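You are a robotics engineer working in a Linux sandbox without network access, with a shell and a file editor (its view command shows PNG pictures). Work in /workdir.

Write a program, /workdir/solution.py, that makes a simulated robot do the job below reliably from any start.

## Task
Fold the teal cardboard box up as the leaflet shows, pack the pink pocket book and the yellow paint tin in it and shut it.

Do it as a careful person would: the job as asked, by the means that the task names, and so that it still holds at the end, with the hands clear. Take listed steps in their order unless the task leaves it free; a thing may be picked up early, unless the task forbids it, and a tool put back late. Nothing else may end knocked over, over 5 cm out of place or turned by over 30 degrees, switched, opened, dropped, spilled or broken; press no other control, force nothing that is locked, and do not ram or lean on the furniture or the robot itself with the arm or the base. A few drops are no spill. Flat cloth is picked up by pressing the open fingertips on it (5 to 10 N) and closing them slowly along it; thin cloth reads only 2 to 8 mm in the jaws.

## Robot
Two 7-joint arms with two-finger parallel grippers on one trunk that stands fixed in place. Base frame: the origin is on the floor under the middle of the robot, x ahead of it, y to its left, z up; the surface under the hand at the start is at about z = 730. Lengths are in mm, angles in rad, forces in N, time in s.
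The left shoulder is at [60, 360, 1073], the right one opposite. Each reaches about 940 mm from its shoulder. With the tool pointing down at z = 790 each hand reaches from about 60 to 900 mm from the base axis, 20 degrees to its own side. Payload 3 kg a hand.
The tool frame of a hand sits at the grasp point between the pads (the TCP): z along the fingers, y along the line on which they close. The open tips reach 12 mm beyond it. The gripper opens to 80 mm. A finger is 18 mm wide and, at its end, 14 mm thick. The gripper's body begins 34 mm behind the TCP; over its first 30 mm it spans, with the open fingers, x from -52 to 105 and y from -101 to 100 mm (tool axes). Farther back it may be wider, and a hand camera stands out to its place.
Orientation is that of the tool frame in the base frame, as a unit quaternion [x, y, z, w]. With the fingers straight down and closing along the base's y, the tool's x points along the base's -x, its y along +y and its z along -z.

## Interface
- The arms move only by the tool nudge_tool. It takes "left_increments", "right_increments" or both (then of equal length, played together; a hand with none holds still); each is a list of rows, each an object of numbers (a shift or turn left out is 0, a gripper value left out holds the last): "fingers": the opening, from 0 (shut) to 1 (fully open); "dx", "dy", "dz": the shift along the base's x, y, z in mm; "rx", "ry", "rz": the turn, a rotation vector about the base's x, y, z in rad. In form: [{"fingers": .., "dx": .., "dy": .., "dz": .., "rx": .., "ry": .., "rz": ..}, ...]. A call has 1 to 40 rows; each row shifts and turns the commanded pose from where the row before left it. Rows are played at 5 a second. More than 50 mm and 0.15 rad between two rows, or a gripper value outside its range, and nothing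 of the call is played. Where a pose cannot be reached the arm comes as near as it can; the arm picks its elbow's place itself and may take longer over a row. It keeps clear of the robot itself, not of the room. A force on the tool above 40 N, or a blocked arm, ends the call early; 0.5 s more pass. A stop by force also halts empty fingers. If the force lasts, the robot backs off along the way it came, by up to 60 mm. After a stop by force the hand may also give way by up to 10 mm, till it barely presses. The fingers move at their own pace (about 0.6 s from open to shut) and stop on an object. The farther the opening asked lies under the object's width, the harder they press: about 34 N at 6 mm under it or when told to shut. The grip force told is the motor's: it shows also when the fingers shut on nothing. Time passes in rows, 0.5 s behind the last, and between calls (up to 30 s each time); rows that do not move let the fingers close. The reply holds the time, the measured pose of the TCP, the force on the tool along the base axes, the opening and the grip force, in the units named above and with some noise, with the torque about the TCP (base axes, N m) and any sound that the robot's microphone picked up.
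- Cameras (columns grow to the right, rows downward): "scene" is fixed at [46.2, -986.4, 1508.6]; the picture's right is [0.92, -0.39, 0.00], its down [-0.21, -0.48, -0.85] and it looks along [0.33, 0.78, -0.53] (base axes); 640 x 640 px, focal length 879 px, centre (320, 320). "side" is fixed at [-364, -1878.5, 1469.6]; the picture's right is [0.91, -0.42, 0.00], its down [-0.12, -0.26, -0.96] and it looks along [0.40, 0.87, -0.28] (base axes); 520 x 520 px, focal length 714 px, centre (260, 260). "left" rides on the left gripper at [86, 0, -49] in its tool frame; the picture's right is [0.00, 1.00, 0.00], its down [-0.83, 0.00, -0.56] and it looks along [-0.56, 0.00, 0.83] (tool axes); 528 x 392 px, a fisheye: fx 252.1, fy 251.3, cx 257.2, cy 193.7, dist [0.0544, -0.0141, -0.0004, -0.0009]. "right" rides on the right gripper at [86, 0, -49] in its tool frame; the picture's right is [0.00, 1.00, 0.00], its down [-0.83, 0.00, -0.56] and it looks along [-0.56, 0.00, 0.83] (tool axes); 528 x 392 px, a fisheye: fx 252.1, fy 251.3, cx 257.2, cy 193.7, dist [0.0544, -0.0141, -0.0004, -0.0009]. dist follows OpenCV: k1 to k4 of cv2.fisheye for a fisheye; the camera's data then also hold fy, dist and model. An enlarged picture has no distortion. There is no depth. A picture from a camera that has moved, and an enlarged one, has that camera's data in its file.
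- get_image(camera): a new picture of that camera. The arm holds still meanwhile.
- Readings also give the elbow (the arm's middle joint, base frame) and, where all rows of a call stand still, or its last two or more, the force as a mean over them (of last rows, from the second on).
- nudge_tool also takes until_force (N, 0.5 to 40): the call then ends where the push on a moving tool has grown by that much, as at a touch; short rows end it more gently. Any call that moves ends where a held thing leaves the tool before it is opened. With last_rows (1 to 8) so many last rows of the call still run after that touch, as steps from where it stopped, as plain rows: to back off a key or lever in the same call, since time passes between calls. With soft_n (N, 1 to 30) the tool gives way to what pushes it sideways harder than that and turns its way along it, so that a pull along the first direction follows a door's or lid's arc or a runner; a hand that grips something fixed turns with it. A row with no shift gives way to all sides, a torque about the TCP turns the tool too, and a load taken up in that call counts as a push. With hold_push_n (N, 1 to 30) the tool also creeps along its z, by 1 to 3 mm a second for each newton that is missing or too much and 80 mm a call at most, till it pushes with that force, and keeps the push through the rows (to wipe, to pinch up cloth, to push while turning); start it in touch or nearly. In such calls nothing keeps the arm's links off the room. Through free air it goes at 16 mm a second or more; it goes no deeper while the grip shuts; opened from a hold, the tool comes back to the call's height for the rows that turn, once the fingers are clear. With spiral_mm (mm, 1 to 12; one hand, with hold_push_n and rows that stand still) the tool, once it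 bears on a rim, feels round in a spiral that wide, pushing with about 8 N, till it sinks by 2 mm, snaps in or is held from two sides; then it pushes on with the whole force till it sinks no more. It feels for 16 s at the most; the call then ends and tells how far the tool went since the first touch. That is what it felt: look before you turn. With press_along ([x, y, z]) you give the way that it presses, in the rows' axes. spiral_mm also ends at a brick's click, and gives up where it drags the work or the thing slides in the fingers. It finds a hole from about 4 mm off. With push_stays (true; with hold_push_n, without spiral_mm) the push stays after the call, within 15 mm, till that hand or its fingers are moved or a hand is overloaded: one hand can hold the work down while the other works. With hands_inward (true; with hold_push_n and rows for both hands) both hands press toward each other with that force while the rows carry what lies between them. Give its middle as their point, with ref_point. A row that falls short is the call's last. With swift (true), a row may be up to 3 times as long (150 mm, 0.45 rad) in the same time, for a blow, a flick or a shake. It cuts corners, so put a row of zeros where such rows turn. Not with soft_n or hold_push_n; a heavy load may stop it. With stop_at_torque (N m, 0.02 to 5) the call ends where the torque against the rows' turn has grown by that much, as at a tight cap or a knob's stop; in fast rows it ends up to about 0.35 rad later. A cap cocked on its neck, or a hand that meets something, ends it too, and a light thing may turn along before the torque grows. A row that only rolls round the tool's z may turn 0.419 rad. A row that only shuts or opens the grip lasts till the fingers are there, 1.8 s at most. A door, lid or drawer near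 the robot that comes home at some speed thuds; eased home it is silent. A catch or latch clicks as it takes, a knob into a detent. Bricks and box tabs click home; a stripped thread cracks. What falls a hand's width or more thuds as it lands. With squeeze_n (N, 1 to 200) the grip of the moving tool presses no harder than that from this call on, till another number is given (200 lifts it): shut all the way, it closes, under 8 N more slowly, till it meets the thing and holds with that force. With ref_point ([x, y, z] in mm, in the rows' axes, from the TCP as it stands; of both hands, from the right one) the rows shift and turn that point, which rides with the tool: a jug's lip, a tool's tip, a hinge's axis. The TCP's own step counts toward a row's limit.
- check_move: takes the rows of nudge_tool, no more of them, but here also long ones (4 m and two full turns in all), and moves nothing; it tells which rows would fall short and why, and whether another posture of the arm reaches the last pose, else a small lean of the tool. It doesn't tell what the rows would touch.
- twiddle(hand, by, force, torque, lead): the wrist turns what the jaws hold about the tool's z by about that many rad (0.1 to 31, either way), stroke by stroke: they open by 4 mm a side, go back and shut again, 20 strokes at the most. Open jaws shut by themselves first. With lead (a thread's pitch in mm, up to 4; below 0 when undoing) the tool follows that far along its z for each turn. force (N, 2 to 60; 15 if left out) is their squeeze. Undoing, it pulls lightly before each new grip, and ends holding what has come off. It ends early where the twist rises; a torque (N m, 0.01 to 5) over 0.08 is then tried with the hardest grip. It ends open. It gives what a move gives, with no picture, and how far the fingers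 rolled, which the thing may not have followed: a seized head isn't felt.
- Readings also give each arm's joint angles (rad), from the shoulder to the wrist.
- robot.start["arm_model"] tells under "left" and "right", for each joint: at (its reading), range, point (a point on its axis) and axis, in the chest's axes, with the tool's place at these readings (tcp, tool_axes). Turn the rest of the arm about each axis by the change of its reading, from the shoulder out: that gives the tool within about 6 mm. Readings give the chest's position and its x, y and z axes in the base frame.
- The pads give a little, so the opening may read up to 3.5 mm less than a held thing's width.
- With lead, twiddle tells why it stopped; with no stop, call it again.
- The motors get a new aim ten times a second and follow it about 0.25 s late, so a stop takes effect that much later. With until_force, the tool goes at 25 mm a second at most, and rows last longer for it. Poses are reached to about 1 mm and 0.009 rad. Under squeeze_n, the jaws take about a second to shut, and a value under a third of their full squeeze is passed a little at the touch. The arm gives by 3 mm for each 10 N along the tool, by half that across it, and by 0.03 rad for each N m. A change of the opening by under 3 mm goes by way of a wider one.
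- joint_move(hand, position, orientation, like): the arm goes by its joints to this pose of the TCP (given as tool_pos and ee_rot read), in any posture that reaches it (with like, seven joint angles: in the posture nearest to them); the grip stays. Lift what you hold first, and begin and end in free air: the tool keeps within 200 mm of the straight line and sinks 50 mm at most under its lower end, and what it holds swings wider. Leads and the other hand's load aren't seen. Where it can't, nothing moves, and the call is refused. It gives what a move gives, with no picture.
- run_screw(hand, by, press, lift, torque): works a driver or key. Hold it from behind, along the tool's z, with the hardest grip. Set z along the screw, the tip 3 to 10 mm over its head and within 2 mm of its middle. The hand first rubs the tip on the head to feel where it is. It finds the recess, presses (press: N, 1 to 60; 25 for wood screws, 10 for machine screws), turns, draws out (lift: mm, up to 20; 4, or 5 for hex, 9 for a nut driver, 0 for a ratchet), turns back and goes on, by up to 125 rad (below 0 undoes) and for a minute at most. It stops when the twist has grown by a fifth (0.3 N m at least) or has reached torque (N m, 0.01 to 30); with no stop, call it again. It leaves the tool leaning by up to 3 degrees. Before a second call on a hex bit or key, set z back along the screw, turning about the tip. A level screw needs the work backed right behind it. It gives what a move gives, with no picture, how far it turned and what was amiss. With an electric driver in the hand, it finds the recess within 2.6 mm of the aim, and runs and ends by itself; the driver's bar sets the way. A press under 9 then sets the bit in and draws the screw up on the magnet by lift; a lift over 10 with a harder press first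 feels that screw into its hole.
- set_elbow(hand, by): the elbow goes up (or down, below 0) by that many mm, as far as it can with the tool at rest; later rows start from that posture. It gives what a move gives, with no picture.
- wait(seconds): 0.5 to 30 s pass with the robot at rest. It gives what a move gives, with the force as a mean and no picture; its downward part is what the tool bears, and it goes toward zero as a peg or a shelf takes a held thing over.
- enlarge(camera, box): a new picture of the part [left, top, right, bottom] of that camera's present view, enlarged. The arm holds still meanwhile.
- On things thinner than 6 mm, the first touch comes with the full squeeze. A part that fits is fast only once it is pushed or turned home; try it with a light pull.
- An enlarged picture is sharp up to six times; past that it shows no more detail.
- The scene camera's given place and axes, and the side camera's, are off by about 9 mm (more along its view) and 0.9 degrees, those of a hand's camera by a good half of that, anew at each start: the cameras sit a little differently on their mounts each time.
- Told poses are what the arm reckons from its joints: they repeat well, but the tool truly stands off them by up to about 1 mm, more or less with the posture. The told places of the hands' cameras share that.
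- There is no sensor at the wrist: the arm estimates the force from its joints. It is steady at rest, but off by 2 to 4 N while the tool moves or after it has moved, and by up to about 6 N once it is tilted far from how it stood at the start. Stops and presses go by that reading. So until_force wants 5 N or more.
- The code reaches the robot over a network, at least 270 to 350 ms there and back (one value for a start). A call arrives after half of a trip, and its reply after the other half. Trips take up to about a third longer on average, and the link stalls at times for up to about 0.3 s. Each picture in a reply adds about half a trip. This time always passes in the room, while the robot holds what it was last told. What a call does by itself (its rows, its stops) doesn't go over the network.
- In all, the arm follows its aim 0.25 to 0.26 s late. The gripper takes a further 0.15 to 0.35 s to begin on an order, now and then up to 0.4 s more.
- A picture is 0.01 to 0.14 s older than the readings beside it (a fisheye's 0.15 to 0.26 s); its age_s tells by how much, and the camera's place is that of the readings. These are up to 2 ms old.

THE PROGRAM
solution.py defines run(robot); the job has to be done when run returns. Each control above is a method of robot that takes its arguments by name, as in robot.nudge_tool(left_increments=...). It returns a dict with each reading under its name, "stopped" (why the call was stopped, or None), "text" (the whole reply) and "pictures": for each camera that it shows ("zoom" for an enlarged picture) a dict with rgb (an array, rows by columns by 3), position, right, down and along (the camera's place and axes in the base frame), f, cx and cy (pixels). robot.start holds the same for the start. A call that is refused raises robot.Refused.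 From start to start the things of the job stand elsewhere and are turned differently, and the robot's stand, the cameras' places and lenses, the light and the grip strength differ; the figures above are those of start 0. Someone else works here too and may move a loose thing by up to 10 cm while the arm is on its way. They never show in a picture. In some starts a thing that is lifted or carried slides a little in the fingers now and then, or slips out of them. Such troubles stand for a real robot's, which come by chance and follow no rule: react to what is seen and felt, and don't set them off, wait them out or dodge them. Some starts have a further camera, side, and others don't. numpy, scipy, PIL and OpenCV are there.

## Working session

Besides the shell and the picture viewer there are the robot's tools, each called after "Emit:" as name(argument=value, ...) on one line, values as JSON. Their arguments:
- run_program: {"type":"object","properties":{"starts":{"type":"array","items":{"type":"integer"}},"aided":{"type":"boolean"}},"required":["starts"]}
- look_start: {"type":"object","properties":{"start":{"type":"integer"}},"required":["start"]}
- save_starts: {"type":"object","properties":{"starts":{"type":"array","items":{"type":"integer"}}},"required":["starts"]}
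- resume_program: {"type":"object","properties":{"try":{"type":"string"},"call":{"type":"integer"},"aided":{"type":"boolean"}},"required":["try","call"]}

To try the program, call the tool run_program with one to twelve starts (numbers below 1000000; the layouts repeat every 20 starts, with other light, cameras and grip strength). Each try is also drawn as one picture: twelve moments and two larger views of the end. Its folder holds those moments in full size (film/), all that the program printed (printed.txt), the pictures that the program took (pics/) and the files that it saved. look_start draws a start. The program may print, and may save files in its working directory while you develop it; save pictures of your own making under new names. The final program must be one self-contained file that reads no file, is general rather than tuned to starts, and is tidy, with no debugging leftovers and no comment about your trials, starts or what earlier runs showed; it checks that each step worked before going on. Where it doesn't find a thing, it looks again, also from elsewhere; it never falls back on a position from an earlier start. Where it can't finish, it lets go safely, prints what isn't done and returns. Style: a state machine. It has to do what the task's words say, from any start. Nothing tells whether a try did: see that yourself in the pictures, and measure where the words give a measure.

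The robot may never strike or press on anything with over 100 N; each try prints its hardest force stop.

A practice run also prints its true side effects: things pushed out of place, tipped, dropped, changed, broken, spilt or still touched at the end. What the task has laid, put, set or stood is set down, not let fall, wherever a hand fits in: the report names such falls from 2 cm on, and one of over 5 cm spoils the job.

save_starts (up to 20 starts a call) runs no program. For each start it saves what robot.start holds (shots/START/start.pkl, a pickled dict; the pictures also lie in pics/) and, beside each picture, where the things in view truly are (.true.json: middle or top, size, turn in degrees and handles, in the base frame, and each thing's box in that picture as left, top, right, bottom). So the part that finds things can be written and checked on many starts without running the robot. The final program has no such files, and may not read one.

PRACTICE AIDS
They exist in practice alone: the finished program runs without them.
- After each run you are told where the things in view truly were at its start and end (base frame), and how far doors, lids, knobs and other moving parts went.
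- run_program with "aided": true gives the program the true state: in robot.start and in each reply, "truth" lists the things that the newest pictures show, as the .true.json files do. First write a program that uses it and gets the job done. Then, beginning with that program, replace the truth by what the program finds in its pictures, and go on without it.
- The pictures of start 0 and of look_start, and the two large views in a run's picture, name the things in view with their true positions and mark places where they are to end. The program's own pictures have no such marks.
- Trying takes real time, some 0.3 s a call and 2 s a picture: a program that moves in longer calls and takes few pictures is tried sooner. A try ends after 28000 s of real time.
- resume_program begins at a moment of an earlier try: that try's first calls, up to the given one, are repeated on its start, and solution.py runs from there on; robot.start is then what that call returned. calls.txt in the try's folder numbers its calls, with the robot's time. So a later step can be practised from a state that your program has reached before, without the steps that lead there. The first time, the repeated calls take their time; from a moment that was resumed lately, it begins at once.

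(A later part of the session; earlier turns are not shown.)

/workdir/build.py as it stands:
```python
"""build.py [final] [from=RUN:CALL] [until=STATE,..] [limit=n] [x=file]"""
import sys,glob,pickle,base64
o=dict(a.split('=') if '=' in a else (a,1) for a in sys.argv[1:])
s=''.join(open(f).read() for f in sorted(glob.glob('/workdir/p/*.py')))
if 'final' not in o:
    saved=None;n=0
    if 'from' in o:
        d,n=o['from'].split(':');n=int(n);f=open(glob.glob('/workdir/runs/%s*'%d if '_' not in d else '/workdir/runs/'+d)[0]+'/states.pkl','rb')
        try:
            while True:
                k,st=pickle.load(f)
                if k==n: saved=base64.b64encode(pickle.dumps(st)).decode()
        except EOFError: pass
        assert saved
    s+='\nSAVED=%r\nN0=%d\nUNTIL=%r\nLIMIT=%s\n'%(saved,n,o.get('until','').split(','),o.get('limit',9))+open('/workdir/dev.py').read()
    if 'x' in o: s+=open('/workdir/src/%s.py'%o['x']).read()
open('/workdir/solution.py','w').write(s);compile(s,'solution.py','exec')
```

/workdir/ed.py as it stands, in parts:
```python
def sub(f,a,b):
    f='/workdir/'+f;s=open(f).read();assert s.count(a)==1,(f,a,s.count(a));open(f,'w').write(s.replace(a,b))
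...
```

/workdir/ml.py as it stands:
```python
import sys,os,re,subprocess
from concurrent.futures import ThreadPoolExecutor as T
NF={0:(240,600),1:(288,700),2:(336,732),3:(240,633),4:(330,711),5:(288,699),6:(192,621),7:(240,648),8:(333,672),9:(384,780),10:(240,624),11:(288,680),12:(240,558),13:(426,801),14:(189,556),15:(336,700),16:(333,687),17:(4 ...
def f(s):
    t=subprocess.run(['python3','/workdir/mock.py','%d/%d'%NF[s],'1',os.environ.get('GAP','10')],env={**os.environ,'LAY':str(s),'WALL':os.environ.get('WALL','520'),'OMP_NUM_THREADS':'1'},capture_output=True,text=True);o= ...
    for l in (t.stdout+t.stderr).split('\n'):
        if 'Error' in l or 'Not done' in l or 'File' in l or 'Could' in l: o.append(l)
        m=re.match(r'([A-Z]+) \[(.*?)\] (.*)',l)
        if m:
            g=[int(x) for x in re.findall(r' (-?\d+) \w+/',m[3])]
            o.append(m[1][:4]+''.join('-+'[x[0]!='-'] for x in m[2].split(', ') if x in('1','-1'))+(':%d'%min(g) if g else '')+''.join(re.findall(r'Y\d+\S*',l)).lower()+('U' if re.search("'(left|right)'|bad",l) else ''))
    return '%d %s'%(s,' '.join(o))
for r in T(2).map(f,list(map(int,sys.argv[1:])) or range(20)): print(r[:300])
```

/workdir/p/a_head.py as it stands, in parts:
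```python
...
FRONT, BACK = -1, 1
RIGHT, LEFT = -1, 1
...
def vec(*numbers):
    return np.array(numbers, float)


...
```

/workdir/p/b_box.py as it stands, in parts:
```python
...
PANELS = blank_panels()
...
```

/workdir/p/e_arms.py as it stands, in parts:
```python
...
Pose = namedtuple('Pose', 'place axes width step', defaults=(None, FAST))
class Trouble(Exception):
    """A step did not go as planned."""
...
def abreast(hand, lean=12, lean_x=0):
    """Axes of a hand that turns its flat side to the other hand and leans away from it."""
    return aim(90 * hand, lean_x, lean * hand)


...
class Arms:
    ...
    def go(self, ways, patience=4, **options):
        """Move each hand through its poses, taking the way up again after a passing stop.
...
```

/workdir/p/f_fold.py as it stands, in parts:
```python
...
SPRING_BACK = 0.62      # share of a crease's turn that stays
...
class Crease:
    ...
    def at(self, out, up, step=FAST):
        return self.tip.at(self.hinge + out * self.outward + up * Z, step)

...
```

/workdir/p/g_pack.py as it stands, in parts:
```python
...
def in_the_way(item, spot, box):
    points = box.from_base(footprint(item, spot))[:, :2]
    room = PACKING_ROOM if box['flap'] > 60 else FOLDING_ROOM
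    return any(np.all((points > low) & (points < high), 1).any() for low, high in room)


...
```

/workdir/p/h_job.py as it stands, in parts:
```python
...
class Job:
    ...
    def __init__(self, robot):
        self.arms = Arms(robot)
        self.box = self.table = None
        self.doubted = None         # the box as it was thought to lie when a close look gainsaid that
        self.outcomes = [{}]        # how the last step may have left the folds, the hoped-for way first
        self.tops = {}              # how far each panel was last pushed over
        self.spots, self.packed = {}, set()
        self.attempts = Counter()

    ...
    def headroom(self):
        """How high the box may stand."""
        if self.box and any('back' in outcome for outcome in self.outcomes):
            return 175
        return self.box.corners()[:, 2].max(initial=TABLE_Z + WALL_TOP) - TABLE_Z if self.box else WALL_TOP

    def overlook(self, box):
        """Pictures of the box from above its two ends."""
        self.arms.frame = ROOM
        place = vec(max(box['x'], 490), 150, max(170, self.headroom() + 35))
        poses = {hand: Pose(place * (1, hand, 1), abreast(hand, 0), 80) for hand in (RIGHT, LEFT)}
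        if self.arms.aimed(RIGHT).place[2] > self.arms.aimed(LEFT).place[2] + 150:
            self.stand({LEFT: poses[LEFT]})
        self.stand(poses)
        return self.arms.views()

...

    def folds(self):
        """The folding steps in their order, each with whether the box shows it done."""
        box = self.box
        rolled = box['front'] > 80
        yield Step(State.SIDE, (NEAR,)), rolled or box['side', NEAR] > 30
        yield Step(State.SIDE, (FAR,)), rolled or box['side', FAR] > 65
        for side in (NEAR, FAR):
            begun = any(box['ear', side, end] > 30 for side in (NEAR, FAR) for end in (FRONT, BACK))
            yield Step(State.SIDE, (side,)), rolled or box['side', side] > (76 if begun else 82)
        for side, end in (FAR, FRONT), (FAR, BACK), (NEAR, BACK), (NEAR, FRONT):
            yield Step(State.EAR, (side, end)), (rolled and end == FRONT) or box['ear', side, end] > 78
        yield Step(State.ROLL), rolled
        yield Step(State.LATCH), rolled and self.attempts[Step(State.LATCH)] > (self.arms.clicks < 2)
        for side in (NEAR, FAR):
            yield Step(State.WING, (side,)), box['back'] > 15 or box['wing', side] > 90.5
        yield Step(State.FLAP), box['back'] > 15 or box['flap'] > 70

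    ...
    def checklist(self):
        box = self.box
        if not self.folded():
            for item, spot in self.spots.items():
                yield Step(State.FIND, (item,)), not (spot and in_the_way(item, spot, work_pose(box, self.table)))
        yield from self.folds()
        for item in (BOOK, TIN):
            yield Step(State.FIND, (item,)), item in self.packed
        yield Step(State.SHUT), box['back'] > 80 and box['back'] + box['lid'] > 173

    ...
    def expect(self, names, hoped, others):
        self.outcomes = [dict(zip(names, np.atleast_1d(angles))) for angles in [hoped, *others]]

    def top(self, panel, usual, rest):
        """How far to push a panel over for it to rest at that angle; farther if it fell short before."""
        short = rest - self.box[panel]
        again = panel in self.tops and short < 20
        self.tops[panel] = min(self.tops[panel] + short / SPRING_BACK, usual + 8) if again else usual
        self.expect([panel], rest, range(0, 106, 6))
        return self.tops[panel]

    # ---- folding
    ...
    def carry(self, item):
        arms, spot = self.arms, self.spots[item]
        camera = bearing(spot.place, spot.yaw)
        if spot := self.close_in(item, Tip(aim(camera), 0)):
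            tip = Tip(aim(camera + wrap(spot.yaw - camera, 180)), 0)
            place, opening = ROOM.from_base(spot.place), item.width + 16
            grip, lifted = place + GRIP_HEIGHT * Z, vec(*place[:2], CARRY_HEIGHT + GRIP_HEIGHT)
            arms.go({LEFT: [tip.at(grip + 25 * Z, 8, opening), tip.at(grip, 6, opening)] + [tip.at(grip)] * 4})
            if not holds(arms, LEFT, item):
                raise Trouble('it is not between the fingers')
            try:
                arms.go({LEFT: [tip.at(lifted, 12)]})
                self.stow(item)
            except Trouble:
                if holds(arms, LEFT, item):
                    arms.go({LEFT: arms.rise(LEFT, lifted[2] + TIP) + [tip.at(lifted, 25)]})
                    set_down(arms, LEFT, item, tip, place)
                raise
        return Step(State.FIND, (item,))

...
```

View /workdir/tmp/a.png

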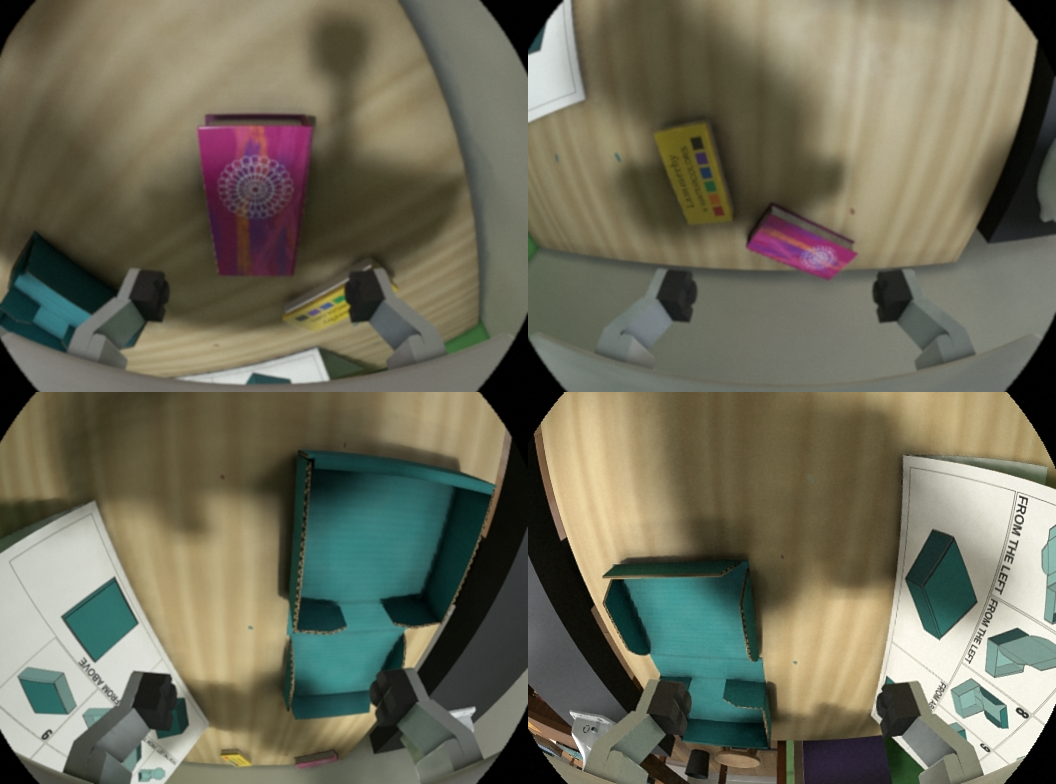

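```bash
cd /workdir && cp -r p bak/p081 && cat ed.py && cat > tmp/e.py <<'E'
from ed import *
sub(H,"""        place = vec(max(box['x'], 490), 150, max(170, self.headroom() + 35))
        poses = {hand: Pose(place * (1, hand, 1), abreast(hand, 0), 80) for hand in (RIGHT, LEFT)}
""","""        x, z = max(box['x'], 490), max(170, self.headroom() + 35)
        poses = {hand: Pose(vec(x, hand * np.clip(hand * box['y'] + 204, 60, 150), z), abreast(hand, 0), 80)
                 for hand in (RIGHT, LEFT)}
""")
sub(H,"""        self.tops = {}              # how far each panel was last pushed over
""","""        self.tops = {name: [] for name in PANELS}   # how far each panel has been pushed over
""")
sub(H,"""        short = rest - self.box[panel]
        again = panel in self.tops and short < 20
        self.tops[panel] = min(self.tops[panel] + short / SPRING_BACK, usual + 8) if again else usual
        self.expect([panel], rest, range(0, 106, 6))
        return self.tops[panel]
""","""        short, tops = rest - self.box[panel], self.tops[panel]
        tops.append(min(tops[-1] + short / SPRING_BACK, usual + 8) if tops and short < 20 else usual)
        self.expect([panel], rest, range(0, 106, 6))
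        return tops[-1]
""")
sub(H,"""    def folds(self):
""","""    def stands(self, panel, least):
        \"\"\"Whether the panel rests at that angle; a little less will do for one that was pushed over again.\"\"\"
        return self.box[panel] > least - 6 * len(self.tops[panel][1:])

    def folds(self):
""")
sub(H,"rolled or box['side', side] > (76 if begun else 82)","rolled or self.stands(('side', side), 76 if begun else 82)")
sub(H,"(rolled and end == FRONT) or box['ear', side, end] > 78","(rolled and end == FRONT) or self.stands(('ear', side, end), 78)")
sub(H,"box['back'] > 15 or box['wing', side] > 90.5","box['back'] > 15 or self.stands(('wing', side), 90.5)")
sub(H,"box['back'] > 15 or box['flap'] > 70","box['back'] > 15 or self.stands('flap', 70)")
sub(H,"box['back'] > 80 and box['back'] + box['lid'] > 173","box['back'] > 74 and box['back'] + box['lid'] > 173")
sub(H,"""            arms.go({LEFT: [tip.at(grip + 25 * Z, 8, opening), tip.at(grip, 6, opening)] + [tip.at(grip)] * 4})
""","""            if arms.go({LEFT: [tip.at(grip, 5, opening)]}, until_force=10):
                raise Trouble('a finger came down on something')
            arms.go({LEFT: [tip.at(grip)] * 4})
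""")
sub(G,"box['flap'] > 60","box['flap'] > 45")
E
python3 tmp/e.py && grep -n "^== " runs/081_start38/log.txt | sed -n 22,34p
```

```text
def sub(f,a,b):
    f='/workdir/'+f;s=open(f).read();assert s.count(a)==1,(f,a,s.count(a));open(f,'w').write(s.replace(a,b))
def between(f,a,b,new):
    f='/workdir/'+f;s=open(f).read();assert s.count(a)==1,(f,a,s.count(a));i=s.index(a);j=s.index(b,i+len(a)) if b else len(s);open(f,'w').write(s[:i]+new+s[j:])
A,B,C,D,E,F,G,H=['p/%s.py'%n for n in 'a_head b_box c_view d_room e_arms f_fold g_pack h_job'.split()]
169:== 148 t=352 INSPECT 
175:== 152 t=358 LATCH 
180:== 157 t=371 INSPECT 
186:== 161 t=376 PLACE [-1, 154]
193:== 168 t=404 INSPECT 
199:== 172 t=409 WING [-1]
212:== 185 t=448 INSPECT 
218:== 189 t=453 WING [1]
229:== 200 t=488 INSPECT 
235:== 204 t=493 FLAP 
248:== 217 t=532 INSPECT 
254:== 221 t=538 FLAP 
262:== 229 t=565 INSPECT 
```

```bash
cd /workdir && python3 build.py limit=4 && python3 ml.py 2>&1 | cut -c1-220 | tail -30; python3 build.py limit=4
```

```text
0 WING+:-28 IWIN:-5
1 
2 EAR+-y521 WING+:-6 IWIN:-1 SHUTy524
3 WING+:-5 IWIN:-3 SHUTy0[-1,cam,c5]
4 WING+:-3
5 
6 ROLLy0[3,l6,c7] IROLy0[3,fore,c2] WING-:-15 WING+:7 IWIN:10 SHUTy0[4,fore,c2]
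7 WING+:5
8 WING+:8
9 WING+:-5 IWIN:7 SHUTy520
10 WING-:-19 CARRy521
11 
12 WING-:-18 WING+:-7 IWIN:-7
13 WING+:8 SLIDy520
14 EAR--:10 ROLLy0[3,l6,c7] IROLy0[-4,fore,c2] WING-:-14 WING+:-7 IWIN:-9 SHUTy0[2,fore,c2]
15 WING+:-5 IWIN:-1 SHUTy523
16 WING+:6
17 WING+:8
18 WING-:-17 WING+:5 IWIN:10 SLIDy521
19 WING+:-2
```

```bash
cd /workdir && cat ml.py | head -40; cat elb.py | head -30; cat tmp/t9.py
```

```text
import sys,os,re,subprocess
from concurrent.futures import ThreadPoolExecutor as T
NF={0:(240,600),1:(288,700),2:(336,732),3:(240,633),4:(330,711),5:(288,699),6:(192,621),7:(240,648),8:(333,672),9:(384,780),10:(240,624),11:(288,680),12:(240,558),13:(426,801),14:(189,556),15:(336,700),16:(333,687),17:(420,790),18:(235,600),19:(420,800)}
def f(s):
    t=subprocess.run(['python3','/workdir/mock.py','%d/%d'%NF[s],'1',os.environ.get('GAP','10')],env={**os.environ,'LAY':str(s),'WALL':os.environ.get('WALL','520'),'OMP_NUM_THREADS':'1'},capture_output=True,text=True);o=[]
    for l in (t.stdout+t.stderr).split('\n'):
        if 'Error' in l or 'Not done' in l or 'File' in l or 'Could' in l: o.append(l)
        m=re.match(r'([A-Z]+) \[(.*?)\] (.*)',l)
        if m:
            g=[int(x) for x in re.findall(r' (-?\d+) \w+/',m[3])]
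            o.append(m[1][:4]+''.join('-+'[x[0]!='-'] for x in m[2].split(', ') if x in('1','-1'))+(':%d'%min(g) if g else '')+''.join(re.findall(r'Y\d+\S*',l)).lower()+('U' if re.search("'(left|right)'|bad",l) else ''))
    return '%d %s'%(s,' '.join(o))
for r in T(2).map(f,list(map(int,sys.argv[1:])) or range(20)): print(r[:300])
"""per step of a run: the left arm's farthest y, and the least gap between the arms (at the ends of calls)"""
import kin,clear,numpy as np,sys,re,glob
for d in sorted(glob.glob('/workdir/runs/%s*'%sys.argv[1])):
    S=[(int(m[1]),m[2][:4]+''.join('-+'[x[0]!='-'] for x in re.findall(r'-?\b1\b',m[3]))) for m in re.finditer(r'^== (\d+) t=\d+ (\w+)(.*)',open(d+'/log.txt').read(),re.M)];o={}
    for n,k,r in kin.load(d):
        if 'left_width' not in r or n=='get_image': continue
        s=[x for x in S if x[0]<r['n']][-1];c=clear.cloud('left',r['left_joint angles'],80)[0][:,1::2].sum(1).max();g=clear.gap(r['left_joint angles'],r['left_width'],r['right_joint angles'],r['right_width'])
        a=o.get(s,(0,99));o[s]=max(a[0],c),min(a[1],99 if {g[1],g[2]}<={'body','block'} else g[0])
    print(d[-11:],*['%d%s:%s%s'%(*s,'y%.0f'%y if y>510 else '','g%.0f'%g if g<8 else '') for s,(y,g) in o.items() if y>510 or g<8])
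import sys;sys.path.insert(0,'/workdir')
import kin,clear,numpy as np,glob,re
np.set_printoptions(precision=0,suppress=True)
for d in sorted(glob.glob('/workdir/runs/07[0137]*')):
    m=re.search(r'table \[ *([\d.]+) +\S+ +(\S+)',open(d+'/log.txt').read());near=float(m[1]);o=[]
    for n,k,r in kin.load(d):
        if 'left_width' not in r or n=='get_image': continue
        c,nn=clear.cloud('right',r['right_joint angles'],80);dx=near+205-c[:,0];dy=c[:,1]+340;dd=np.hypot(np.maximum(0,dx),np.maximum(0,dy))-c[:,3]+np.minimum(0,np.maximum(dx,dy));i=dd.argmin()
        if dd[i]<2 or 'leant' in r['text']: o.append('%d%s %.0f %s%s'%(r['n'],'!'*('leant' in r['text']),dd[i],nn[i][0],c[i,:3].astype(int).tolist()))
    print(d[-11:],near,m[2],'; '.join(o))
```

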